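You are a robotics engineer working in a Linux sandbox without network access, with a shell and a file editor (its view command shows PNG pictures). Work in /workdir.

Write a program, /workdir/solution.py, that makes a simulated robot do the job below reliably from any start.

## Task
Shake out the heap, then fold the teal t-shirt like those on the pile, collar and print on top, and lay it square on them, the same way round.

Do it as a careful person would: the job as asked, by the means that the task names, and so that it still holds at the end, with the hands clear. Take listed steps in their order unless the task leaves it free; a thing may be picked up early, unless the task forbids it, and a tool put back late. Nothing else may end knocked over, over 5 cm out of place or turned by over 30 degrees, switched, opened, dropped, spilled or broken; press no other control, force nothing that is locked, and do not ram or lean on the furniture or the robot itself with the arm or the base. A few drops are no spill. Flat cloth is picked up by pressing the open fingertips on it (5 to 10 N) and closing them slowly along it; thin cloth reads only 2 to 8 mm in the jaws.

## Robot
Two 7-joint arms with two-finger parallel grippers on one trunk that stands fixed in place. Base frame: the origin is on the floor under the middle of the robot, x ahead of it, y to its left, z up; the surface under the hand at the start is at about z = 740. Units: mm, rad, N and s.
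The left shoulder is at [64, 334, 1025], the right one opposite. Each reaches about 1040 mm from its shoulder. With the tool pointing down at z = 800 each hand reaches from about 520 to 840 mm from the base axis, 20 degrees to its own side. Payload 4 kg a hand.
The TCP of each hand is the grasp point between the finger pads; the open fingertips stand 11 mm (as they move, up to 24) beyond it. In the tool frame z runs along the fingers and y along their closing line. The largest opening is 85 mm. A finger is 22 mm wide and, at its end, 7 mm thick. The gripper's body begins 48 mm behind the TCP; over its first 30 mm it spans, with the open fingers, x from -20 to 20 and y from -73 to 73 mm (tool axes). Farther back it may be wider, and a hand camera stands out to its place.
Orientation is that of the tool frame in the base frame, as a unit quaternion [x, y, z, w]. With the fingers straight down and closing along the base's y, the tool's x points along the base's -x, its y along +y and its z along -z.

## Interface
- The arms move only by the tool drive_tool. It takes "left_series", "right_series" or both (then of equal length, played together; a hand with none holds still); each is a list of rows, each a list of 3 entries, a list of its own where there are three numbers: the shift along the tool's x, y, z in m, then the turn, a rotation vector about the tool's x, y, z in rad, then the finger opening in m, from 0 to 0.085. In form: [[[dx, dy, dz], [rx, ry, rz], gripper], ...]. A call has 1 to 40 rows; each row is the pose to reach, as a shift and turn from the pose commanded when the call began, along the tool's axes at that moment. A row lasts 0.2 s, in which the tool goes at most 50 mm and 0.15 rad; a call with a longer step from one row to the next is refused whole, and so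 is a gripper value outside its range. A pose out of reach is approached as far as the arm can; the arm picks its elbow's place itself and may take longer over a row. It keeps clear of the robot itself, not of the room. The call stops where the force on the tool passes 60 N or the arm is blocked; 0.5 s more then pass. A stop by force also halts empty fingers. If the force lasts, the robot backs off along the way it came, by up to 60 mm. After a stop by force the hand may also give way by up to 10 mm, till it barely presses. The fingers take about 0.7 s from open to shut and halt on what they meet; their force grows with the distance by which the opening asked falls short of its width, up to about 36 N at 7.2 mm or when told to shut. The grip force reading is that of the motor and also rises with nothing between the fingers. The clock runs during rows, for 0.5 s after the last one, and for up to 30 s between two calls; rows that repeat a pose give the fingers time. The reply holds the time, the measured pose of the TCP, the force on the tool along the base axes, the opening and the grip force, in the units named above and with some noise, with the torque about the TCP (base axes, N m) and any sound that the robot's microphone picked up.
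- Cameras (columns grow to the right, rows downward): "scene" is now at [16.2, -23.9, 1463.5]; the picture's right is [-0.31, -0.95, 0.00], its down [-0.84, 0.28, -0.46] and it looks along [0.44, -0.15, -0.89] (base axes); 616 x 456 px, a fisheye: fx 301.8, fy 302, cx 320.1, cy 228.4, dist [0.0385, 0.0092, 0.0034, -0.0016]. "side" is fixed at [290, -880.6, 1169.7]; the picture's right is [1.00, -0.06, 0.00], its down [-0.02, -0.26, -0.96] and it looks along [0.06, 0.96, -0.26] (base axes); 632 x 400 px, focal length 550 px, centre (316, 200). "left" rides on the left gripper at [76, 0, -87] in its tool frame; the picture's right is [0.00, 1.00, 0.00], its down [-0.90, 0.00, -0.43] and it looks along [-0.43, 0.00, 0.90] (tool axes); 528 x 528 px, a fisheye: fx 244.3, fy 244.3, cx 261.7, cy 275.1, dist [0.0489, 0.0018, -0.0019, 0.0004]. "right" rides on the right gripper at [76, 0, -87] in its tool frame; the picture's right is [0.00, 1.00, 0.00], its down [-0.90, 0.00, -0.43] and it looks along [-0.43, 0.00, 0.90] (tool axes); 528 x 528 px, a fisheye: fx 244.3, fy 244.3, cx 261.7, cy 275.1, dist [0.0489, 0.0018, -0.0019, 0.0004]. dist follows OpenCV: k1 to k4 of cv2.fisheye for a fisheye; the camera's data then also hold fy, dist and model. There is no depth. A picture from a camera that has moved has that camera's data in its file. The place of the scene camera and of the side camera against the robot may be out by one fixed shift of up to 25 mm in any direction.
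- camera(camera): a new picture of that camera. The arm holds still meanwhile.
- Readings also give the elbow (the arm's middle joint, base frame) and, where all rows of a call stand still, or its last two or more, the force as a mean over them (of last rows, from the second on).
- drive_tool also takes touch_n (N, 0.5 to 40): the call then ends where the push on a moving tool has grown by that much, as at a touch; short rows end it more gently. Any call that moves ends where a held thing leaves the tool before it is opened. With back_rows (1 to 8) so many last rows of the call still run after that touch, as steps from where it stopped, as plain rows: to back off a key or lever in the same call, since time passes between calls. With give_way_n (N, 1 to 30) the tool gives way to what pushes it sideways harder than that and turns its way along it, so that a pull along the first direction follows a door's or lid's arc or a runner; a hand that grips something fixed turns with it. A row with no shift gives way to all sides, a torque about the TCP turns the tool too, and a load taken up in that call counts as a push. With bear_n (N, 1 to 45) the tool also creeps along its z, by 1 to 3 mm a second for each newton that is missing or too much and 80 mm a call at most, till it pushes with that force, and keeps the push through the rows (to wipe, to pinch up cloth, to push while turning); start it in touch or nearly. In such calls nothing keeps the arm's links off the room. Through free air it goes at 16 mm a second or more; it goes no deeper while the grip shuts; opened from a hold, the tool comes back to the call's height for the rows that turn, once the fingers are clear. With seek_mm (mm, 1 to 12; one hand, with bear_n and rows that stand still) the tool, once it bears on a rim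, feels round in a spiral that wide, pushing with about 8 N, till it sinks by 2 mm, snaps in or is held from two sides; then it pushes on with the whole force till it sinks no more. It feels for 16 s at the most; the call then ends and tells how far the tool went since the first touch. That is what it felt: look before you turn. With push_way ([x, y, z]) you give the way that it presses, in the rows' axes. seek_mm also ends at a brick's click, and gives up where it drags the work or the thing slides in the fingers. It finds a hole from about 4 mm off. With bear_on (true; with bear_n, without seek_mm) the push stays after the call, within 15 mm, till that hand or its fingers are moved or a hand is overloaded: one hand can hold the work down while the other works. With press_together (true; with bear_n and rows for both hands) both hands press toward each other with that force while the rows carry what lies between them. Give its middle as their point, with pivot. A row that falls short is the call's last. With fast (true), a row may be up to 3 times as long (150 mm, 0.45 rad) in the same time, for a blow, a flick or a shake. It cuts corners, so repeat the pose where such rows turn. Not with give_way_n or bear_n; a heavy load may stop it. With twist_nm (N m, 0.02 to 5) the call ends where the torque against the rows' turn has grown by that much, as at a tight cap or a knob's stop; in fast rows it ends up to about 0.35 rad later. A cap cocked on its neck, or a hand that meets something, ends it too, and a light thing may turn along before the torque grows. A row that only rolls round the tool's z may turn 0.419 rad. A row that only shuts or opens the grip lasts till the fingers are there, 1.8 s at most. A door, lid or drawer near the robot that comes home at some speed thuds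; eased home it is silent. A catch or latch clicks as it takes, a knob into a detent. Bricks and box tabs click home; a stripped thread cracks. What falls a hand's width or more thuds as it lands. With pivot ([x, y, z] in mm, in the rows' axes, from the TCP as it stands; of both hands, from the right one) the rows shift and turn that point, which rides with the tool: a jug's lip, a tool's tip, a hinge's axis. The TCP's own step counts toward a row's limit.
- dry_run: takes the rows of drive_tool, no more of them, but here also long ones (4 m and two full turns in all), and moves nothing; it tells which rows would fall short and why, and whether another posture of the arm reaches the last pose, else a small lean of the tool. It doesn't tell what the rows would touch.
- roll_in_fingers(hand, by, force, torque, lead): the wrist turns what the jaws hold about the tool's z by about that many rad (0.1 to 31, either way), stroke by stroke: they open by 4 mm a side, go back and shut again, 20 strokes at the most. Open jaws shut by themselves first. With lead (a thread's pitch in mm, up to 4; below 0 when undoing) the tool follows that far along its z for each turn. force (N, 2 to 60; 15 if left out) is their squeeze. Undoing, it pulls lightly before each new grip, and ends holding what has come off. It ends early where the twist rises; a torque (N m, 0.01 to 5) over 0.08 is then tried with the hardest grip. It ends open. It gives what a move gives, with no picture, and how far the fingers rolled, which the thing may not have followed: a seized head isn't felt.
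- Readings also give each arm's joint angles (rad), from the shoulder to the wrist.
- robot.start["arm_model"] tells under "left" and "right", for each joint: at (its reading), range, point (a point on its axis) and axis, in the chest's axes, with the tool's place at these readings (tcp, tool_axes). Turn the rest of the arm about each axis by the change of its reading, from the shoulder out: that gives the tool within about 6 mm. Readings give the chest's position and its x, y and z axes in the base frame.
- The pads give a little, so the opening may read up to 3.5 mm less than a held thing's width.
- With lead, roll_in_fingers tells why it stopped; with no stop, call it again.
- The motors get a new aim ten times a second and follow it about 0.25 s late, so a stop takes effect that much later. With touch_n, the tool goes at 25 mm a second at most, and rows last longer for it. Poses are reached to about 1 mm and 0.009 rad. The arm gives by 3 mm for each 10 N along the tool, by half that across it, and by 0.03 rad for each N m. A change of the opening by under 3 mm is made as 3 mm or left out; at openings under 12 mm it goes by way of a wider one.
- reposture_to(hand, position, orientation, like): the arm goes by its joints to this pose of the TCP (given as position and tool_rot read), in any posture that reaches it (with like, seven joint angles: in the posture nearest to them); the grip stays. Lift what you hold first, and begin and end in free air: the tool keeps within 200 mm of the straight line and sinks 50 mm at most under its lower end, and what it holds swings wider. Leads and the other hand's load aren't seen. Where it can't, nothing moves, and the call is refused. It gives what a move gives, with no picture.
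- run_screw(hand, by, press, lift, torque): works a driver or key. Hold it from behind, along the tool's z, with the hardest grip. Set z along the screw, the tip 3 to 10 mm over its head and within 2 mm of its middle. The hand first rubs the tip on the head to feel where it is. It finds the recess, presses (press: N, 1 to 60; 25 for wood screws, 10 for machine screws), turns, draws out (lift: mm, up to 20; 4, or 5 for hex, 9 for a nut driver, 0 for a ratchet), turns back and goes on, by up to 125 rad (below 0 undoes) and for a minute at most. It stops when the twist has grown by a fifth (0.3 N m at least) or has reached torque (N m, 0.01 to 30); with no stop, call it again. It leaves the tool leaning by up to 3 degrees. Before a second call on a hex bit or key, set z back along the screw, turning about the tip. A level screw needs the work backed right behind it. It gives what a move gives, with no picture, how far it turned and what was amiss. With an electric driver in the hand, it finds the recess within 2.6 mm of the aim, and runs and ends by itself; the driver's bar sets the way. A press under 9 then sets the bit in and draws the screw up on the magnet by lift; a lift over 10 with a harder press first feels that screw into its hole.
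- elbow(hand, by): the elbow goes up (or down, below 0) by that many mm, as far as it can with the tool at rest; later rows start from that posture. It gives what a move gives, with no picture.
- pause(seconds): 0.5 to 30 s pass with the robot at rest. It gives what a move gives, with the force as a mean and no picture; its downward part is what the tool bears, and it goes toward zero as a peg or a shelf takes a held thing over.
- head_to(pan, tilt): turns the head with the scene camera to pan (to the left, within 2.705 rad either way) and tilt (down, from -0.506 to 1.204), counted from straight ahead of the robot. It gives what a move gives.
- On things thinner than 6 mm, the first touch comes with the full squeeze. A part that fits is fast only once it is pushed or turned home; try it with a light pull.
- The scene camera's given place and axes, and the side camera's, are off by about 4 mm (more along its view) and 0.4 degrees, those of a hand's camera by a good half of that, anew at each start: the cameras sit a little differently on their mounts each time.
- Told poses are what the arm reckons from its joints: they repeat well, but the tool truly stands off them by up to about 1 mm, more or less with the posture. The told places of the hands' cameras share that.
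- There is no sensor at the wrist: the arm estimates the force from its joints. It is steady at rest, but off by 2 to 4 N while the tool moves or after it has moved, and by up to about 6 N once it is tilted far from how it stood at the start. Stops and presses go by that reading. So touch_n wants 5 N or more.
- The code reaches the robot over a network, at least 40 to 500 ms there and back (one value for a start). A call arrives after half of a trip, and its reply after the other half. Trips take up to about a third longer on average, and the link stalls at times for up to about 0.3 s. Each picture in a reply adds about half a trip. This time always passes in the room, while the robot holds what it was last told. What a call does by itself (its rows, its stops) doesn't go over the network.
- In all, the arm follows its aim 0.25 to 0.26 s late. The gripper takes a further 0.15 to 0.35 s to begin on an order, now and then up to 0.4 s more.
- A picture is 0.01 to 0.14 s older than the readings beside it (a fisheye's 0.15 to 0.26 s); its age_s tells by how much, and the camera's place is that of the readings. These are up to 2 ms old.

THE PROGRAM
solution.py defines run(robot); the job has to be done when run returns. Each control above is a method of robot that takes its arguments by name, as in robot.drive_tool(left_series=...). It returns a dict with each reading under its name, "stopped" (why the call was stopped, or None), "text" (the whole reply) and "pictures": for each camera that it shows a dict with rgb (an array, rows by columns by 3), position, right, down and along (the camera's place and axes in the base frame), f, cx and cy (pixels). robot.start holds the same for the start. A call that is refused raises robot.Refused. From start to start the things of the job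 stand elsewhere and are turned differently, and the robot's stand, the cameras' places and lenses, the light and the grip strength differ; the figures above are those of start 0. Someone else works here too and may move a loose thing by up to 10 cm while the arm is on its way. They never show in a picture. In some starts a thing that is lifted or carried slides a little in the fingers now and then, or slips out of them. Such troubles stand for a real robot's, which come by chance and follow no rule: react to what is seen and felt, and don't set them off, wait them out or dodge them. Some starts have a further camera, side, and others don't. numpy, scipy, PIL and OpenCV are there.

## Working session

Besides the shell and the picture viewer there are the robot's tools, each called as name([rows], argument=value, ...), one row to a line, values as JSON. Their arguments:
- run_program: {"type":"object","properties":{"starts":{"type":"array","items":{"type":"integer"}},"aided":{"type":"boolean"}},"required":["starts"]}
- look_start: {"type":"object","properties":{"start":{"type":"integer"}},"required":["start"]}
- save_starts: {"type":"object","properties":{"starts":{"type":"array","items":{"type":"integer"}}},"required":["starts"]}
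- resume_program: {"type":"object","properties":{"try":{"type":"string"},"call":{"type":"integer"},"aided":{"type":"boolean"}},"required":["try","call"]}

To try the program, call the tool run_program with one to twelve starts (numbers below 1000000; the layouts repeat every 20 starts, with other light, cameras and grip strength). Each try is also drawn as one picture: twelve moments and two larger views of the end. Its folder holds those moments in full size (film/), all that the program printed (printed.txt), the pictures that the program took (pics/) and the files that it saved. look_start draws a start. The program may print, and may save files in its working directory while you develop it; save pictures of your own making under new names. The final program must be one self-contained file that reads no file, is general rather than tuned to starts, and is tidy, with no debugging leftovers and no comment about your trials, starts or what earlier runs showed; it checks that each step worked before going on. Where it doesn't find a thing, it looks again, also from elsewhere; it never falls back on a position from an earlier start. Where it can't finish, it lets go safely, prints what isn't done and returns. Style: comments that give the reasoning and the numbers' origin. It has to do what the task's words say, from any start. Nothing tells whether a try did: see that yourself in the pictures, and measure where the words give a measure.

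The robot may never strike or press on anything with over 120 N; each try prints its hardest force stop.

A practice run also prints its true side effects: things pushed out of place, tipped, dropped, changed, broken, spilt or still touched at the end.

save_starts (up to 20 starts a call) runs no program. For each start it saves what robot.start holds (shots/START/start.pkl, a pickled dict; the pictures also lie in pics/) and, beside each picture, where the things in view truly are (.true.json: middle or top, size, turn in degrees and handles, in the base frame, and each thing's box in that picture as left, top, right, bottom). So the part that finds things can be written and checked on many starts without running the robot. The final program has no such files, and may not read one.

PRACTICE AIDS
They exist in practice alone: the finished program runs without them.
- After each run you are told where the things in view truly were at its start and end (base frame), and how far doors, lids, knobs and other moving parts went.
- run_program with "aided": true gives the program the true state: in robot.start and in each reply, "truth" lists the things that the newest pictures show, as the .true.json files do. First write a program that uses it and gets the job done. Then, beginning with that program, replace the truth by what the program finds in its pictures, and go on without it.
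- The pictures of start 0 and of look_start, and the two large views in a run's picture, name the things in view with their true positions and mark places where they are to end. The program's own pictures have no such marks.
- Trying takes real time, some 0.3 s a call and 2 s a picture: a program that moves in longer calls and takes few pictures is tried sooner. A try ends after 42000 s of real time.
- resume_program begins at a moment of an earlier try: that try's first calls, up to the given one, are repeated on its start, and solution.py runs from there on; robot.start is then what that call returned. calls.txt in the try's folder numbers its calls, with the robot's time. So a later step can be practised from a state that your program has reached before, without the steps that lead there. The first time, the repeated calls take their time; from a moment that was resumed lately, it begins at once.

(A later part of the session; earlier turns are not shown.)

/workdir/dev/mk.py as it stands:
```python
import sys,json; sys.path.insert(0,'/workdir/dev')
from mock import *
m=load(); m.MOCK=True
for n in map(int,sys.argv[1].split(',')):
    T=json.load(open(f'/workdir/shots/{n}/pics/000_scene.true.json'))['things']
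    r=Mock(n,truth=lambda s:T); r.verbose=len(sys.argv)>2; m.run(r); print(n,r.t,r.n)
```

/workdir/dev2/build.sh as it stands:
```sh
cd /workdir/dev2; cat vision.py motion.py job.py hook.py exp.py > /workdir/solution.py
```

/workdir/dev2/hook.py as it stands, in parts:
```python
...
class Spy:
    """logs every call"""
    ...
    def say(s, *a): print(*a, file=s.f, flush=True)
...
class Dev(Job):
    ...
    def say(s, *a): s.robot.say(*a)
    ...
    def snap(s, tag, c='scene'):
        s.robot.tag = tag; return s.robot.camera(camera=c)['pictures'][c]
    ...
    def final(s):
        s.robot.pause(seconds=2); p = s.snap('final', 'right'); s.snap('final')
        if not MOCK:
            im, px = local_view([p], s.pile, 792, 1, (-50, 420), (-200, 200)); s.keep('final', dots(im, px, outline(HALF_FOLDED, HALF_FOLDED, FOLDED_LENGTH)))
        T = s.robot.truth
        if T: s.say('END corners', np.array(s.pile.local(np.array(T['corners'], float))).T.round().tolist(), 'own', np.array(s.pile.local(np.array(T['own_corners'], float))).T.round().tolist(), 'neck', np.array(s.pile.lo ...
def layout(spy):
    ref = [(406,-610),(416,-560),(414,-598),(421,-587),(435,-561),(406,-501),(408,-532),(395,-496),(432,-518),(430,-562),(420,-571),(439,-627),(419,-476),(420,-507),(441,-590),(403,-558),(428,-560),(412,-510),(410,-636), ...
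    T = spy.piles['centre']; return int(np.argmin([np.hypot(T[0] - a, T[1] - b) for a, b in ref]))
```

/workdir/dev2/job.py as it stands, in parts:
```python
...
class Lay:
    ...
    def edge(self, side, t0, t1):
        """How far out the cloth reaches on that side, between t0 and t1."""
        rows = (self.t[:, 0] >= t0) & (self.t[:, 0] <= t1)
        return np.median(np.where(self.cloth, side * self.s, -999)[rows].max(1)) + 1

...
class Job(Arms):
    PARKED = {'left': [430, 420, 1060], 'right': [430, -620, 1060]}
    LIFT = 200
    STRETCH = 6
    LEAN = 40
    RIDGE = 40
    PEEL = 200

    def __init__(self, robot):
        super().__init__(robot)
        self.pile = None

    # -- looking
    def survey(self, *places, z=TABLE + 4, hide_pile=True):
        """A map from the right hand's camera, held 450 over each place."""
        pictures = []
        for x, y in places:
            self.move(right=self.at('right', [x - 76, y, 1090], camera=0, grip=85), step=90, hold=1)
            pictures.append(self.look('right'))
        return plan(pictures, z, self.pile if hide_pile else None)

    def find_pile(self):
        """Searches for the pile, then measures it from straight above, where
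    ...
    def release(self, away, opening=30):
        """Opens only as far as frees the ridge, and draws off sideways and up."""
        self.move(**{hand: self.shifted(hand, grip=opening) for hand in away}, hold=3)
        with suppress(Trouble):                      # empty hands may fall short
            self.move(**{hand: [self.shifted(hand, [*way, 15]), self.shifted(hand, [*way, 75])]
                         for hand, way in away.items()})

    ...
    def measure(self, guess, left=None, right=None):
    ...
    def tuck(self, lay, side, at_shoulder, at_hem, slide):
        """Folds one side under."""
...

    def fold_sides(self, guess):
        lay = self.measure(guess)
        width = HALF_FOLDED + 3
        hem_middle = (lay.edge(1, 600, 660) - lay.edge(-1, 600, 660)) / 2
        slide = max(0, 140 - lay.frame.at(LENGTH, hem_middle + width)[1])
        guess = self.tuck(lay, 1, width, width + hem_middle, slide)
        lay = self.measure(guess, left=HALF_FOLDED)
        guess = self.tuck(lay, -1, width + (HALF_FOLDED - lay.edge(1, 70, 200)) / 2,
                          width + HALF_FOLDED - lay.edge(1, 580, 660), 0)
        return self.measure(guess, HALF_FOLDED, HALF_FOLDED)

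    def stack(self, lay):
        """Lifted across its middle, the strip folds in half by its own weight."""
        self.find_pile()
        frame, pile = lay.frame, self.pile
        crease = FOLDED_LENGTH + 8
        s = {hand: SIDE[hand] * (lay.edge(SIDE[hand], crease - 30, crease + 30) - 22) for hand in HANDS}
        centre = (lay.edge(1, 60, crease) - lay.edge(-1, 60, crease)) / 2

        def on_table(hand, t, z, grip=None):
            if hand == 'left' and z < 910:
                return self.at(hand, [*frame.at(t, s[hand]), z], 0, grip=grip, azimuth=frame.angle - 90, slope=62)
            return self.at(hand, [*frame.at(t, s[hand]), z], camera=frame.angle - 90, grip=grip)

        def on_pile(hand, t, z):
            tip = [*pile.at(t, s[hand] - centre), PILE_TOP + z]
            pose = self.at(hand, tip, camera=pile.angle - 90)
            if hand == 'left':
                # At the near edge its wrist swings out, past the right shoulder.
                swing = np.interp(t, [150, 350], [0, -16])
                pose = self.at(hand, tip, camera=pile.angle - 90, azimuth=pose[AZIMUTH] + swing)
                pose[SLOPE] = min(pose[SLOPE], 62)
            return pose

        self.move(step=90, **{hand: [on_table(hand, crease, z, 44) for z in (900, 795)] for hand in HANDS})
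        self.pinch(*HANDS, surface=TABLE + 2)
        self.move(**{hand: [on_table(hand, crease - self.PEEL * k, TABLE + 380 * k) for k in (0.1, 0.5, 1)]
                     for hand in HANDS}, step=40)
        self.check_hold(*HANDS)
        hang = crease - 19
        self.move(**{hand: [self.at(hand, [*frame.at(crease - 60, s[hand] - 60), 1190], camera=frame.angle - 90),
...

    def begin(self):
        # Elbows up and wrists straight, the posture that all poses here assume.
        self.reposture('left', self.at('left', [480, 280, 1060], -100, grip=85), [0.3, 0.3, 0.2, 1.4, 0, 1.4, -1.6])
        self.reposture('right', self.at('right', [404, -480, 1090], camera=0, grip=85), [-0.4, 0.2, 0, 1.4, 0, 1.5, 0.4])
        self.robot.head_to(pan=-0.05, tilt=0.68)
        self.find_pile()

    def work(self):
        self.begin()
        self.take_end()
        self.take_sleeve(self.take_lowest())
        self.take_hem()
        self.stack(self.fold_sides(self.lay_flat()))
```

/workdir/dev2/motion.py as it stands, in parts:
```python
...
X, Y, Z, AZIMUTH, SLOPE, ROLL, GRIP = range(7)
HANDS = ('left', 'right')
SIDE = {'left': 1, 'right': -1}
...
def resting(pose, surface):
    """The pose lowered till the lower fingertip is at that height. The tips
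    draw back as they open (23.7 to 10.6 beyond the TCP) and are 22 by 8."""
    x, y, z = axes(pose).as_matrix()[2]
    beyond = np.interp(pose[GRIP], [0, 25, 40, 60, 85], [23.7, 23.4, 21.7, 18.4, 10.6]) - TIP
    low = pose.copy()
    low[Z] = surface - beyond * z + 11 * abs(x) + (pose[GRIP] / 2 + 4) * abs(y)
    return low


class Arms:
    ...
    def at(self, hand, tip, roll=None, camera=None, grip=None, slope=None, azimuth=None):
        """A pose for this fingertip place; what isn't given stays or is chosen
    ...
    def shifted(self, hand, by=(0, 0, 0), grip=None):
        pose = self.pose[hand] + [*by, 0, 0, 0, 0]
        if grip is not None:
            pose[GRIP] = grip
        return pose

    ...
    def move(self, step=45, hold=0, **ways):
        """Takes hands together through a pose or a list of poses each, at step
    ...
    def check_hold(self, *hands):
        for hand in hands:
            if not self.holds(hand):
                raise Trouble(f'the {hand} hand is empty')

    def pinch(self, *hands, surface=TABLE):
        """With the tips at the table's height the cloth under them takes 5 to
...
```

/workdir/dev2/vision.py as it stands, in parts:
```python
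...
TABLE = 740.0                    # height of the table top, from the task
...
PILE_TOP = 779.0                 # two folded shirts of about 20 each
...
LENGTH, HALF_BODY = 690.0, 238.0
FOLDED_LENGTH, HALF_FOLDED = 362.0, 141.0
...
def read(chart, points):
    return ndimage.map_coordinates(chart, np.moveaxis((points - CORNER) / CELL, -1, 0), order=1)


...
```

View /workdir/view/a.png

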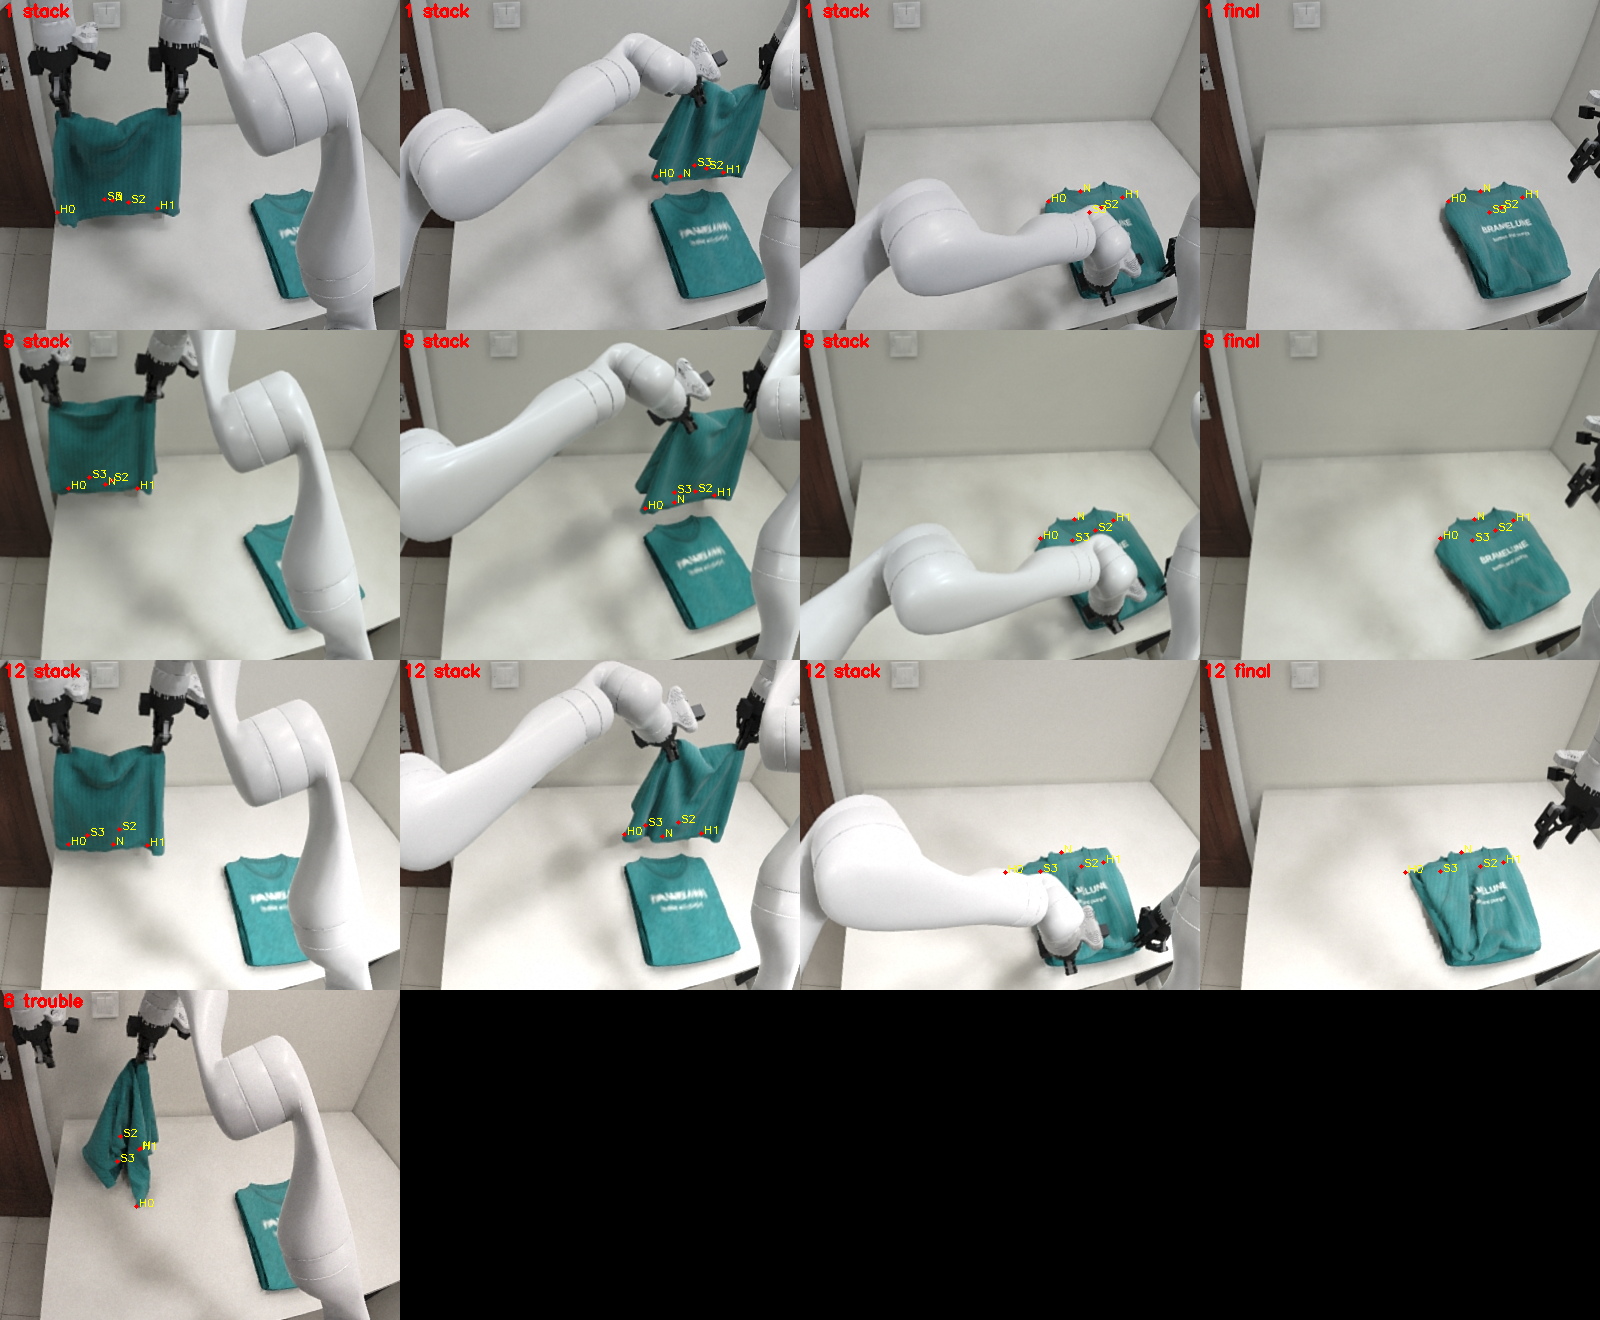

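```bash
cd /workdir/runs; python3 - <<'EOF'
import re
for n in (0,1,2,3,4,5,7,8,9,10,12,18):
    L=open(f'009_start{n}/log.txt').read().split('\n'); out=[]
    for l in L:
        if 'pinch (4)' in l and ('tuck' in l or 'stack' in l) or 'stack (14)' in l or 'stack (13)' in l or 'stack (12)' in l or 'stack (11)' in l:
            m=re.findall(r'F\[.*?, .*?, (.*?)\] o([\d.]+)',l); out.append(('S' if 'stack' in l else 'T')+' '.join(f'{a}N/{b}' for a,b in m))
    print(n,' | '.join(out)); print('    ',[l[4:] for l in L if l.startswith('END')])
EOF
grep -h "close\|lift" 007_start2/log.txt | cut -c1-170 | tail -3
```

```text
0 T2.5N/4.0 10.0N/5.2 | T6.7N/4.0 1.1N/3.2 | S3.5N/6.4 5.0N/4.4 | S0.5N/3.6 1.2N/4.4 | S-0.3N/30.4 0.1N/84.8
     ['corners [[349.0, 133.0], [356.0, -131.0], [46.0, -176.0], [55.0, 171.0]] own [[59.0, 101.0], [50.0, -140.0], [91.0, -102.0], [80.0, 58.0]] neck [  5.3 -12.8] top 820.0 0.32']
1 T2.6N/4.4 9.4N/4.0 | T4.7N/5.1 2.4N/3.6 | S1.8N/6.5 6.0N/4.8 | S-2.1N/6.1 -1.5N/4.4 | S-1.3N/29.6 -0.7N/84.7
     ['corners [[351.0, 136.0], [352.0, -135.0], [50.0, -183.0], [42.0, 165.0]] own [[37.0, 139.0], [50.0, -143.0], [81.0, -36.0], [95.0, 16.0]] neck [9.9 9.1] top 818.0 0.32']
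2 T2.1N/3.8 10.7N/3.1 | T7.1N/4.5 0.7N/3.1 | S-0.3N/2.1 3.2N/5.9 | S-2.0N/2.1 -2.7N/3.8 | S0.5N/30.1 -1.4N/85.0
     ['corners [[348.0, 130.0], [358.0, -128.0], [38.0, -168.0], [64.0, 191.0]] own [[84.0, 158.0], [67.0, -124.0], [91.0, -32.0], [48.0, 111.0]] neck [ -4.  -36.8] top 821.0 0.33']
3 T3.4N/4.1 9.9N/3.0 | T6.6N/4.8 3.8N/3.7 | S2.5N/4.4 6.5N/2.2 | S-1.5N/4.1 -0.9N/1.9 | S1.1N/30.3 0.2N/85.1
     ['corners [[350.0, -125.0], [53.0, -191.0], [39.0, 163.0], [355.0, 119.0]] own [[31.0, 139.0], [72.0, -152.0], [56.0, -114.0], [94.0, 28.0]] neck [ 8.8 11.9] top 815.0 0.33']
4 T3.2N/3.4 11.4N/3.4 | T7.3N/3.0 2.1N/3.0 | S0.8N/4.6 5.8N/8.0 | S-2.3N/4.6 -2.8N/7.6 | S-1.2N/30.0 -0.8N/85.1
     ['corners [[355.0, -128.0], [28.0, -165.0], [36.0, 149.0], [351.0, 131.0]] own [[24.0, 129.0], [62.0, -156.0], [88.0, -85.0], [82.0, 97.0]] neck [ -9.9 -66.1] top 827.0 0.32']
5 T0.6N/4.0 10.3N/5.0 | T6.7N/3.6 3.0N/4.0 | S-1.1N/7.2 6.6N/7.2 | S-3.1N/7.2 -1.9N/6.5
     []
7 T5.3N/2.8 10.9N/1.7 | T8.6N/3.6 2.4N/2.0 | S2.6N/2.5 2.8N/3.9 | S0.6N/2.5 -0.7N/3.9 | S1.0N/30.5 -0.3N/85.1
     ['corners [[359.0, 117.0], [355.0, -126.0], [6.0, -127.0], [16.0, 152.0]] own [[76.0, 145.0], [121.0, -96.0], [82.0, -19.0], [61.0, 87.0]] neck [-41.   17.4] top 837.0 0.33']
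8 T2.3N/8.8 9.4N/6.4 | T6.5N/4.8 4.4N/4.0 | S-1.4N/1.6 5.7N/3.6 | S0.1N/0.0 -0.9N/3.2
     []
9 T2.2N/3.6 10.7N/4.8 | T5.8N/4.8 3.0N/3.6 | S5.6N/6.5 6.4N/5.5 | S-1.8N/6.0 1.5N/4.8 | S-0.4N/30.0 0.7N/85.2
     ['corners [[358.0, 137.0], [356.0, -139.0], [52.0, -192.0], [68.0, 182.0]] own [[46.0, 148.0], [54.0, -146.0], [76.0, -43.0], [89.0, 56.0]] neck [11.6  1.7] top 816.0 0.33']
10 T3.6N/3.6 9.6N/3.6 | T7.7N/3.6 3.7N/4.5 | S5.0N/5.6 5.3N/6.7 | S0.6N/3.6 0.5N/6.4 | S0.8N/30.5 0.6N/85.1
     ['corners [[359.0, -131.0], [33.0, -147.0], [106.0, 240.0], [344.0, 142.0]] own [[74.0, 171.0], [69.0, -169.0], [102.0, -80.0], [120.0, 210.0]] neck [15.5  1.8] top 816.0 0.34']
12 T4.4N/6.1 8.3N/6.1 | T4.5N/4.3 3.8N/4.9 | S1.6N/4.1 4.4N/5.5 | S-1.3N/3.2 0.5N/5.5 | S0.7N/30.4 1.3N/85.3
     ['corners [[354.0, 123.0], [353.0, -125.0], [24.0, -137.0], [48.0, 190.0]] own [[48.0, 190.0], [68.0, -131.0], [78.0, -41.0], [85.0, 98.0]] neck [11.3 -0.3] top 823.0 0.31']
18 T5.7N/2.8 8.9N/1.6 | T6.3N/1.6 2.5N/2.0 | S4.9N/4.8 3.2N/6.8 | S-2.3N/4.4 -2.5N/3.6 | S-0.6N/30.0 -1.9N/85.2
     ['corners [[346.0, 125.0], [358.0, -129.0], [64.0, -186.0], [26.0, 162.0]] own [[65.0, 79.0], [87.0, -153.0], [93.0, -106.0], [100.0, 133.0]] neck [ -6.  -11.2] top 837.0 0.35']
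#71 [  716s, 233.7] close (1 rows) | l [795.9, 73.2, 772.2] F[1.8, -0.7, 4.9] o5.2 | r [844.5, -143.7, 770.6] F[-0.2, -1.6, 4.0] o6.3 
#79 [  901s, 251.6] close (1 rows) | l [505.6, 7.4, 772.0] F[0.7, -2.1, 8.7] o7.3 | r [529.9, -239.1, 771.5] F[-1.1, -1.1, 8.3] o6.6 
#80 [  958s, 254.9] lift (13 rows) | l [372.0, -0.3, 1233.1] F[0.9, -1.3, -2.4] o6.6 | r [393.8, -252.1, 1232.1] F[0.7, 1.2, -1.6] o6.3 
```

```bash
cd /workdir/dev2; grep -A0 "drive fold_sides/tuck (" ../runs/009_start9/log.txt | cut -c1-190 | sed -n 2,3p; python3 - <<'EOF'
s=open('job.py').read()
a=s.index("    def fold_sides(self, guess):"); b=s.index("    def begin(self):")
s=s[:a]+'''    def fold_sides(self, guess):
        lay = self.measure(guess)
        width = HALF_FOLDED + self.WIDE
        hem_middle = (lay.edge(1, 560, 620) - lay.edge(-1, 560, 620)) / 2
        slide = max(30, 150 - lay.frame.at(LENGTH, hem_middle + width)[1])
        guess = self.tuck(lay, 1, width, width + np.clip(hem_middle, -15, 15), slide)
        lay = self.measure(guess, left=HALF_FOLDED)
        hem_middle = lay.edge(1, 520, 620) - lay.edge(1, 70, 200)
        guess = self.tuck(lay, -1, HALF_FOLDED + 3, HALF_FOLDED + 3 - hem_middle, self.SLIDE)
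        return self.measure(guess, HALF_FOLDED, HALF_FOLDED)

    def stack(self, lay):
        """Lifted across its middle, the strip folds in half by its own weight."""
        self.find_pile()
        frame, pile = lay.frame, self.pile
        crease = FOLDED_LENGTH + 10
        centre = (lay.edge(1, crease - 40, crease + 40) - lay.edge(-1, crease - 40, crease + 40)) / 2

        def on_table(hand, t, z, grip=None):
            s = centre + SIDE[hand] * (self.GRIP_S + (self.SPREAD if grip is None else 0))
            pose = self.at(hand, [*frame.at(t, s), z], camera=frame.angle - 90, grip=grip)
            if hand == 'left':
                azimuth = np.interp(z, [900, 1100], [frame.angle - 90, pose[AZIMUTH] - 35])
                pose = self.at(hand, pose[:3], camera=frame.angle - 90, grip=grip, azimuth=azimuth)
                pose[SLOPE] = min(pose[SLOPE], 62)
            return pose

        def on_pile(hand, t, z):
            tip = [*pile.at(t, SIDE[hand] * (self.GRIP_S + self.SPREAD)), PILE_TOP + z]
            pose = self.at(hand, tip, camera=pile.angle - 90)
            if hand == 'left':
                # At the near edge its wrist swings out, past the right shoulder.
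                swing = np.interp(t, [150, 350], [0, -12])
                pose = self.at(hand, tip, camera=pile.angle - 90, azimuth=pose[AZIMUTH] + swing)
                pose[SLOPE] = min(pose[SLOPE], 62)
            return pose

        self.move(step=90, **{hand: [on_table(hand, crease, z, self.BITE) for z in (900, 795)] for hand in HANDS})
        self.pinch(*HANDS)
        self.move(**{hand: [on_table(hand, crease - self.PEEL * k, TABLE + 390 * k) for k in (0.1, 0.5, 1)]
                     for hand in HANDS}, step=40, hold=2)
        self.check_hold(*HANDS)
        hang = crease - (self.BITE / 2 - 4)
        self.move(**{hand: [on_table(hand, crease - min(self.PEEL, 60), 1190),
                            on_pile(hand, 60, hang + 55), on_pile(hand, -8, hang + 35)]
                     for hand in HANDS}, step=35, hold=6)
        self.check_hold(*HANDS)
        with suppress(Trouble):
            self.move(**{hand: [on_pile(hand, t, z) for t, z in
                                ((-10, hang), (hang / 2 - 5, hang / 2), (hang - 35, 45), (hang - 2, 18))]
                         for hand in HANDS}, step=35)
        self.release({hand: -pile.up * 14 for hand in HANDS}, 36)
        self.move(step=90, left=[self.at('left', [380, -250, 950]), self.at('left', self.PARKED['left'], 0)],
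                  right=[self.shifted('right', [0, 0, 120]),
                         self.at('right', [*pile.at(FOLDED_LENGTH / 2 + 76, 0), 1090], camera=0, grip=85)])

'''+s[b:]
s=s.replace("    PEEL = 200\n","    PEEL = 200\n    WIDE = 7\n    SLIDE = 15\n    GRIP_S = 85\n    SPREAD = 4\n    BITE = 60\n")
open('job.py','w').write(s)
s=open('motion.py').read()
s=s.replace("11 * abs(x)","8 * abs(x)")
open('motion.py','w').write(s)
EOF
cat > exp.py <<'EOF'
def run(robot):
    spy = Spy(robot); j = Dev(spy); V = layout(spy)
    P = {0:(170,20,8, 85,60,200,4), 1:(200,20,8, 70,60,200,4), 2:(170,28,8, 100,60,200,4), 3:(200,28,8, 85,44,200,4),
        4:(170,20,22, 85,75,200,4), 5:(200,20,22, 85,60,0,4), 7:(170,28,22, 70,75,280,4), 8:(200,28,22, 119,70,200,8),
        9:(185,24,15, 100,75,100,8), 10:(185,24,35, 62,60,100,0), 12:(185,14,35, 85,60,280,8), 18:(230,24,15, 75,60,100,8)}.get(V,(185,24,15,85,60,200,4))
    j.LIFT, j.STRETCH, j.SLIDE, j.GRIP_S, j.BITE, j.PEEL, j.SPREAD = P
    j.say('variant', V, P)
    try:
        j.work(); j.final()
    except Trouble as e:
        j.say('TROUBLE', e); print('trouble', e); j.snap('trouble')
EOF
sed -i 's/uv\[..., 1\] - p\[.cy.\] < 60/uv[..., 1] - p["cy"] < 38/' hook.py
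sh build.sh; python3 mk.py 1,7,10,18,12 2>&1 | grep -v "'shake'" | cut -c1-220
```

```text
--
#64 [2207s 134.0] drive fold_sides/tuck (9) | l [840.1, -164.2, 951.1] F[-3.2, -0.9, -0.2] o3.1 | r [255.0, -182.8, 963.6] F[1.4, 1.7, 1.4] o4.1 
== layout 1
1 185 102
== layout 7
7 184 102
== layout 10
['stack'] call 94: err 0 dq 0.97 clear [41. 93.] [ 1.2  1.3  1.   0.5  0.  -0.3 -0.3] [-0.6  0.6 -0.   0.6  0.   1.7 -1.2]
['stack'] call 96: err 0 dq 0.68 clear [35.  1.] [ 1.5  1.2  0.8  0.7  2.1 -1.  -2.3] [-1.   0.4 -0.   2.2  0.   0.5 -0.8]
['stack', 'release'] call 97: err 0 dq 0.00 clear [35. -0.] [ 1.5  1.2  0.8  0.7  2.1 -1.  -2.3] [-1.   0.4 -0.   2.2  0.   0.5 -0.8]
['stack', 'release'] call 98: err 0 dq 0.11 clear [ 35. -11.] [ 1.5  1.1  0.9  0.7  2.1 -1.1 -2.3] [-1.   0.3 -0.   2.1  0.   0.8 -0.8]
['stack'] call 99: err 0 dq 0.42 clear [95. -2.] [ 0.8  0.7  1.8  1.6  2.5 -1.7 -2.4] [-0.9  0.1 -0.3  1.5  0.   1.5  0.6]
10 184 102
== layout 18
18 187 102
== layout 12
12 184 102
```

```bash
cd /workdir/dev2; ls -la; wc -l *.py; cat build.sh; cat vision.py
```

```text
total 80
drwxr-xr-x 2 agent agent  4096 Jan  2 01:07 .
drwxr-xr-x 9 agent agent  4096 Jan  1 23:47 ..
-rw-r--r-- 1 agent agent    87 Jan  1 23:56 build.sh
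-rw-r--r-- 1 agent agent   688 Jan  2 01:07 exp.py
-rw-r--r-- 1 agent agent  5513 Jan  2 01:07 hook.py
-rw-r--r-- 1 agent agent 18347 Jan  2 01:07 job.py
-rw-r--r-- 1 agent agent  1809 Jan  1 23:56 mk.py
-rw-r--r-- 1 agent agent  9538 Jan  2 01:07 motion.py
-rw-r--r-- 1 agent agent  1613 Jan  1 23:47 t1.py
-rw-r--r-- 1 agent agent  1095 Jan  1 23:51 t2.py
-rw-r--r-- 1 agent agent  9917 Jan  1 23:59 vision.py
   11 exp.py
   79 hook.py
  342 job.py
   29 mk.py
  197 motion.py
   22 t1.py
   15 t2.py
  231 vision.py
  926 total
cd /workdir/dev2; cat vision.py motion.py job.py hook.py exp.py > /workdir/solution.py
from contextlib import suppress

import cv2
import numpy as np
from scipy import ndimage
from scipy.spatial.transform import Rotation

# ---------------------------------------------------------------- measures
# Lengths are in mm and angles in degrees unless a name says otherwise.
TABLE = 740.0                    # height of the table top, from the task
TABLE_LEFT = 175.0               # its left edge, fixed against the robot
PILE_TOP = 779.0                 # two folded shirts of about 20 each

# The shirt, measured from above. t runs from the line through the two neck
# points down to the hem, s sideways from the middle of the collar.
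LENGTH, HALF_BODY = 690.0, 238.0
FOLDED_LENGTH, HALF_FOLDED = 362.0, 141.0
SHOULDER = [(30, 0), (22, 45), (0, 72), (18, 88), (45, 160), (72, 205)]
SLEEVE = [(160, 355), (282, 288), (278, 238)]


class Trouble(Exception):
    """A step did not give what the next one needs."""


# ---------------------------------------------------------------- geometry
def unit(v):
    return np.asarray(v, float) / np.linalg.norm(v)


def heading(v):
    return np.degrees(np.arctan2(v[1], v[0]))


def towards(angle):
    return np.array([np.cos(np.radians(angle)), np.sin(np.radians(angle))])


def wrap(angle):
    return (angle + 180) % 360 - 180


class Frame:
    """Where a face-up shirt lies: the point between its neck points and the
    heading from hem to collar. s counts to the left of that heading."""

    def __init__(self, origin, angle):
        self.origin, self.angle = np.array(origin, float), float(angle)
        self.up, self.left = towards(angle), towards(angle + 90)

    def at(self, t, s):
        return (self.origin - np.asarray(t, float)[..., None] * self.up
                + np.asarray(s, float)[..., None] * self.left)

    def local(self, points):
        d = np.asarray(points)[..., :2] - self.origin
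        return -d @ self.up, d @ self.left


def outline(left=None, right=None, length=LENGTH):
    """The shirt's outline in (t, s); a side given a width is folded there."""
    def half(width):
        if width is None:
            return SHOULDER + SLEEVE + [(length, HALF_BODY)]
        t, s = zip(*SHOULDER)
        return ([p for p in SHOULDER if p[1] < width]
                + [(np.interp(width, s, t), width), (length, width)])
    return np.array(half(left) + [(t, -s) for t, s in half(right)[:0:-1]], float)


def rim(polygon, step=6):
    """Evenly spaced points on an outline, and the outward normal at each."""
    points, normals = [], []
    for a, b in zip(polygon, np.roll(polygon, -1, 0)):
        n = max(1, round(np.linalg.norm(b - a) / step))
        points.append(a + (b - a) * ((np.arange(n) + 0.5) / n)[:, None])
        normals.append(np.tile(unit([a[1] - b[1], b[0] - a[0]]), (n, 1)))
    return np.vstack(points), np.vstack(normals)


# ------------------------------------------------------------------ vision
CELL = 2.0                       # maps of the table have cells of this size
CORNER = np.array([150.0, -1100.0])
GRID = np.stack(np.meshgrid(np.arange(CORNER[0], 1000, CELL),
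                            np.arange(CORNER[1], 260, CELL), indexing='ij'), -1)


def project(picture, points):
    """Pixels of base-frame points in a fisheye picture (OpenCV's model)."""
    d = np.asarray(points, float) - picture['position']
    x, y, z = d @ picture['right'], d @ picture['down'], d @ picture['along']
    r = np.hypot(x, y)
    theta = np.arctan2(r, z)
    scale = theta * np.polyval([*picture['dist'][::-1], 1], theta ** 2) / np.maximum(r, 1e-9)
    return np.stack([picture['cx'] + picture['f'] * x * scale,
                     picture['cy'] + picture['fy'] * y * scale], -1).astype(np.float32)


def sample(image, pixels):
    return cv2.remap(image, pixels[..., 0], pixels[..., 1], cv2.INTER_LINEAR, borderValue=-1)


def tealness(picture):
    """+1 on the cloth, -1 elsewhere. Teal has far less red than green (0.3 and
    more on this scale) whatever the brightness; the grey room, which is at 0,
    takes out the camera's colour cast."""
    rgb = cv2.GaussianBlur(picture['rgb'].astype(np.float32), (0, 0), 0.7)
    red, green = rgb[..., 0], rgb[..., 1]
    grey = (red > 70) & (green < 240) & (abs(green - red) < 0.2 * green)
    if grey.sum() > 500:
        red = red * np.median(green[grey] / red[grey])
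    return np.clip(((green - red) / (green + red + 16) - 0.17) / 0.05, -1, 1)


def plan(pictures, z=TABLE + 4, pile=None):
    """Map of the plane at height z: +1 cloth, -1 bare, 0 not seen. Each cell
    comes from the steepest view. The pile, if given, counts as not seen."""
    points = np.dstack([GRID, np.full(GRID.shape[:2], z)])
    result = np.zeros(GRID.shape[:2], np.float32)
    best = np.zeros(GRID.shape[:2])
    for picture in pictures:
        pixels = project(picture, points)
        across, down = pixels[..., 0] - picture['cx'], pixels[..., 1] - picture['cy']
        rows, columns = picture['rgb'].shape[:2]
        rays = points - picture['position']
        steep = -rays[..., 2] / np.linalg.norm(rays, axis=2)
        if rows == columns:
            # A hand camera: its image circle, less the rows with the fingers.
            steep *= (np.hypot(across, down) < 250) & (down < 38)
        else:
            steep *= (np.hypot(across, down) < 290) & (abs(down) < rows / 2 - 8)
        if pile is not None:
            # Its foot and its top; the lower shirt juts out at the collar.
            for height in (z, PILE_TOP):
                t, s = pile.local(picture['position']
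                                  + rays * (height - picture['position'][2]) / rays[..., 2:])
                steep *= ~((t > -26) & (t < FOLDED_LENGTH + 8) & (abs(s) < HALF_FOLDED + 12))
        better = steep > best
        result[better] = sample(tealness(picture), pixels)[better]
        best[better] = steep[better]
    return result


def read(chart, points):
    return ndimage.map_coordinates(chart, np.moveaxis((points - CORNER) / CELL, -1, 0), order=1)


def disc(radius):
    n = 2 * round(radius / CELL) + 1
    return cv2.getStructuringElement(cv2.MORPH_ELLIPSE, (n, n))


def largest(mask):
    """The largest connected patch, with the print's holes filled."""
    labels, count = ndimage.label(mask)
    if count == 0:
        return mask
    return ndimage.binary_fill_holes(labels == 1 + np.bincount(labels[labels > 0] - 1).argmax())


def cloth_in(chart):
    """The loose shirt in a map; opening by 4 drops slivers of the pile."""
    cloth = largest(cv2.morphologyEx((chart > 0).astype(np.uint8), cv2.MORPH_OPEN, disc(4)) > 0)
    if cloth.sum() * CELL ** 2 < 120 ** 2:
        raise Trouble('the shirt is not in view')
    return cloth


def fit(chart, points, normals, frame,
        stages=((20, 80, 16), (8, 18, 4), (3, 6, 1.2), (2, 2, 0.4))):
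    """Lays an outline on a map, coarse to fine; a stage gives the blur and how
    far to shift and turn. The score is the mean step from cloth to bare across
    the outline: 1.3 for a perfect match, 0 for none."""
    middle = points.mean(0)
    for blur, shift, turn in stages:
        blurred = cv2.GaussianBlur(chart, (0, 0), blur / CELL)
        shifts = np.stack(np.meshgrid(*[np.linspace(-shift, shift, 11)] * 2), -1).reshape(-1, 1, 2)
        options = []
        for angle in frame.angle + np.linspace(-turn, turn, 9 if turn else 1):
            turned = Frame(Frame(frame.at(*middle), angle).at(*-middle), angle)
            scores = (read(blurred, turned.at(*(points - normals * blur).T) + shifts)
                      - read(blurred, turned.at(*(points + normals * blur).T) + shifts)).mean(1)
            options.append((scores.max(), Frame(turned.origin + shifts[scores.argmax(), 0], angle)))
        score, frame = max(options, key=lambda option: option[0])
    return frame, score


def search_pile(chart):
    """The place in the whole map that is most like a folded shirt."""
    cloth = ndimage.binary_fill_holes(chart > 0)
    coarse = np.where(cloth, 1, -1).astype(np.float32)[::4, ::4]
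    offsets = np.stack(np.meshgrid(*[np.arange(-36, 37) * 4 * CELL] * 2, indexing='ij'), -1)
    options = []
    for angle in range(-90, 90, 6):
        t, s = Frame([0, 0], angle).local(offsets)
        beyond = np.maximum(abs(t) - FOLDED_LENGTH / 2, abs(s) - HALF_FOLDED)
        kernel = np.where(beyond < 0, 1, np.where(beyond < 45, -1, 0)).astype(np.float32)
        scores = cv2.filter2D(coarse, -1, kernel / abs(kernel).sum(), borderType=cv2.BORDER_REPLICATE)
        options.append((scores.max(), GRID[::4, ::4].reshape(-1, 2)[scores.argmax()], angle))
    score, middle, angle = max(options, key=lambda option: option[0])
    if score < 0.5:
        raise Trouble('the pile is not in view')
    # The print, which makes holes in the teal, is on the collar's half.
    t, s = Frame(middle, angle).local(GRID[cloth & (chart < 0)])
    t = t[(abs(t) < FOLDED_LENGTH / 2 - 20) & (abs(s) < HALF_FOLDED - 20)]
    if len(t) and np.median(t) > 0:
        angle = wrap(angle + 180)
    return Frame(middle + towards(angle) * FOLDED_LENGTH / 2, angle)


def corner_of(cloth, tip, inset=20):
    """Where to pinch a corner, and the direction in which it points."""
    points = GRID[cloth]
    outward = unit(tip - points[np.linalg.norm(points - tip, axis=1) < 60].mean(0))
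    return tip - inset * outward, outward


def extreme(cloth, direction):
    points = GRID[cloth]
    reach = points @ unit(direction)
    return points[reach > reach.max() - 2].mean(0)


def loose_end(cloth):
    """The tip that sticks out farthest from the bulk, which is what a disc of
    70 (or less, in a thin bundle) can sweep."""
    depth = ndimage.distance_transform_edt(cloth) * CELL
    radius = min(70, 0.8 * depth.max())
    out = ndimage.distance_transform_edt(depth < radius) * cloth
    tip = GRID.reshape(-1, 2)[out.argmax()]
    return GRID[(out > out.max() - 2) & (np.linalg.norm(GRID - tip, axis=2) < 25)].mean(0)
```

```bash
cd /workdir/dev2; cat motion.py
```

```text
# ------------------------------------------------------------------ motion
# A pose is [x, y, z, azimuth, slope, roll, opening]: the middle of the shut
# fingertips, where the fingers point (slope 90 is straight down), and the roll
# about them (at 0 the jaws close level, with the camera on top). Blending these
# follows the arms' own joints, so long moves stay within reach.
X, Y, Z, AZIMUTH, SLOPE, ROLL, GRIP = range(7)
HANDS = ('left', 'right')
SIDE = {'left': 1, 'right': -1}
SHOULDERS = {hand: np.array([60, 330 * SIDE[hand], 1025.0]) for hand in HANDS}
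UPPER_ARM, FOREARM, HAND = 421.0, 314.0, 333.0   # from robot.start['arm_model']
TIP = 23.0                                       # shut fingertips beyond the TCP
PINCH = 40.0                                     # opening that gathers a firm ridge


def axes(pose):
    return Rotation.from_euler('ZYZ', pose[AZIMUTH:GRIP] + [0, 90, 180], degrees=True)


def pointing(pose):
    return axes(pose).apply([0, 0, 1])


def with_axes(pose, rotation):
    """The pose given another orientation, in the angles nearest to its own."""
    z = rotation.apply([0, 0, 1])
    swing, slope = wrap(heading(z) - pose[AZIMUTH]), np.degrees(np.arcsin(np.clip(-z[2], -1, 1)))
    if abs(swing) > 90:
        swing, slope = wrap(swing + 180), 180 - slope
    new = pose + [0, 0, 0, swing, slope - pose[SLOPE], swing, 0]
    new[ROLL] += heading((axes(new).inv() * rotation).apply([1, 0, 0]))
    return new


def slope_near(hand, tip, azimuth, wanted=90.0, stretch=708):
    """The slope nearest to the wanted one that the arm can take. The elbow's
    range puts the wrist 243 to 735 from the shoulder, and the wrist bends by
    117 degrees at most; a margin is kept from all three."""
    slopes = wanted + np.arange(-140, 40, 0.25)
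    along, down = towards(slopes) * HAND
    d = tip - SHOULDERS[hand]
    out, up = np.linalg.norm(d[:2] - along[:, None] * towards(azimuth), axis=1), d[2] + down
    span = np.hypot(out, up)
    inner = np.arccos(np.clip((span ** 2 + FOREARM ** 2 - UPPER_ARM ** 2) / (2 * span * FOREARM), -1, 1))
    bend = np.degrees(np.arctan2(up, out) - inner) + slopes
    excess = np.maximum.reduce([span - stretch, 262 - span, bend - 104, 0 * span])
    return slopes[np.lexsort((abs(slopes - wanted), excess))[0]]


def within_reach(hand, pose):
    pose = np.array(pose, float)
    pose[SLOPE] = slope_near(hand, pose[:3], pose[AZIMUTH], pose[SLOPE], 720)
    return pose


def resting(pose, surface):
    """The pose lowered till the lower fingertip is at that height. The tips
    draw back as they open (23.7 to 10.6 beyond the TCP) and are 22 by 8."""
    x, y, z = axes(pose).as_matrix()[2]
    beyond = np.interp(pose[GRIP], [0, 25, 40, 60, 85], [23.7, 23.4, 21.7, 18.4, 10.6]) - TIP
    low = pose.copy()
    low[Z] = surface - beyond * z + 8 * abs(x) + (pose[GRIP] / 2 + 4) * abs(y)
    return low


class Arms:
    def __init__(self, robot):
        self.robot = robot
        self.reply = robot.start
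        self.pose = {}

    def look(self, camera):
        return self.robot.camera(camera=camera)['pictures'][camera]

    def at(self, hand, tip, roll=None, camera=None, grip=None, slope=None, azimuth=None):
        """A pose for this fingertip place; what isn't given stays or is chosen
        for ease. camera is the heading of the side that the hand's camera is on."""
        tip = np.array(tip, float)
        if azimuth is None:
            azimuth = heading(tip - SHOULDERS[hand])
        if slope is None:
            slope = slope_near(hand, tip, azimuth)
        if camera is not None:
            roll = wrap(azimuth - camera)
        return np.array([*tip, azimuth, slope,
                         self.pose[hand][ROLL] if roll is None else roll,
                         self.pose[hand][GRIP] if grip is None else grip], float)

    def over(self, hand, tip, closing, grip=PINCH):
        """A pose whose jaws close level along that heading. Where it must slope
        for reach it does so across the closing line, so both tips touch."""
        tip = np.array(tip, float)
        natural = heading(tip - SHOULDERS[hand])
        camera = natural + wrap(2 * (closing + 90 - natural)) / 2
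        if slope_near(hand, tip, camera) == 90:
            return self.at(hand, tip, camera=camera, grip=grip, slope=90)
        return self.at(hand, tip, roll=0, grip=grip, azimuth=camera)

    def shifted(self, hand, by=(0, 0, 0), grip=None):
        pose = self.pose[hand] + [*by, 0, 0, 0, 0]
        if grip is not None:
            pose[GRIP] = grip
        return pose

    def reposture(self, hand, pose, like):
        self.reply = self.robot.reposture_to(
            hand=hand, position=(pose[:3] - TIP * pointing(pose)).tolist(),
            orientation=axes(pose).as_quat().tolist(), like=like)
        self.pose[hand] = pose

    def move(self, step=45, hold=0, **ways):
        """Takes hands together through a pose or a list of poses each, at step
        mm a row (0.2 s); hold rows at the end stand still."""
        turn = 0.13 if step <= 50 else 0.3            # rad a row, under the limits
        ways = {hand: np.vstack([self.pose[hand], way]).astype(float) for hand, way in ways.items()}
        rows = {hand: [] for hand in ways}
        for legs in zip(*(zip(way, way[1:]) for way in ways.values())):
            count = 1
            while True:
                blends = {hand: [within_reach(hand, pose) for pose in np.linspace(a, b, count + 1)]
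                          for hand, (a, b) in zip(ways, legs)}
                steps = [self.row(p, q) for poses in blends.values() for p, q in zip(poses, poses[1:])]
                worst = max(max(np.linalg.norm(shift) * 1000 / step, np.linalg.norm(spin) / turn)
                            for shift, spin, _ in steps)
                if worst <= 1:
                    break
                if count > 100:
                    raise Trouble('a move leads out of reach')
                count = max(count + 1, int(count * worst))
            for hand, (_, b) in zip(ways, legs):
                rows[hand] += [np.r_[pose[:GRIP], b[GRIP]] for pose in blends[hand][1:]]
        self.play({hand: poses + poses[-1:] * hold for hand, poses in rows.items()}, fast=step > 50)

    def play(self, rows, fast):
        """Sends poses as rows, which count from the pose last commanded. A call
        takes 40, and its turns are kept well under half a circle."""
        while any(rows.values()):
            series = {hand: [] for hand in rows}
            for poses in list(zip(*rows.values()))[:40]:
                entries = [self.row(self.pose[hand], pose) for hand, pose in zip(rows, poses)]
                if max(np.linalg.norm(entry[1]) for entry in entries) > 2.7:
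                    break
                for hand, entry in zip(rows, entries):
                    series[hand].append(entry)
            self.reply = self.robot.drive_tool(
                fast=fast, **{hand + '_series': entries for hand, entries in series.items()})
            stopped = self.reply['stopped']
            for hand, entries in series.items():
                sent, rows[hand] = rows[hand][:len(entries)], rows[hand][len(entries):]
                rotation = Rotation.from_quat(self.reply[hand + '_tool_rot'])
                tip = self.reply[hand + '_position'] + rotation.apply([0, 0, TIP])
                self.pose[hand] = sent[-1]
                if stopped or np.linalg.norm(tip - sent[-1][:3]) > 15:
                    nearest = min(sent, key=lambda pose: np.linalg.norm(tip - pose[:3]))
                    self.pose[hand] = with_axes(np.r_[tip, nearest[3:]], rotation)
                    stopped = stopped or f'the {hand} arm fell short'
            if stopped:
                raise Trouble(stopped)

    @staticmethod
    def row(start, pose):
        back = axes(start).inv()
        shift = pose[:3] - start[:3] - TIP * (pointing(pose) - pointing(start))
        return [(back.apply(shift) / 1000).tolist(), (back * axes(pose)).as_rotvec().tolist(),
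                float(pose[GRIP]) / 1000]

    def holds(self, hand):
        """Cloth reads 2 to 8 in shut jaws; empty ones read 0."""
        return self.pose[hand][GRIP] == 0 and self.reply[hand + '_opening'] > 1

    def check_hold(self, *hands):
        for hand in hands:
            if not self.holds(hand):
                raise Trouble(f'the {hand} hand is empty')

    def pinch(self, *hands, surface=TABLE):
        """With the tips at the table's height the cloth under them takes 5 to
        10 N, as the arm gives by 3 mm for 10 N. A miss is tried again harder."""
        open_poses = {hand: self.pose[hand] for hand in hands}
        for depth in (0, 1.5):
            missing = [hand for hand in hands if not self.holds(hand)]
            if not missing:
                break
            if depth:
                self.move(**{hand: resting(open_poses[hand], surface + 25) for hand in missing}, hold=3)
            self.move(**{hand: resting(open_poses[hand], surface - depth) for hand in missing})
            self.move(**{hand: resting(self.shifted(hand, grip=0), surface - depth) for hand in missing},
                      hold=3)
        self.check_hold(*hands)

    def shake(self, *hands):
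        """Two jerks. They go down and back, which tautens the cloth rather than
        throwing it over the fingers."""
        self.play({hand: [self.shifted(hand, [0, 0, dz]) for dz in (-100, -100, 0, 0) * 2 + (0,)]
                   for hand in hands}, fast=True)
        self.check_hold(*hands)
```

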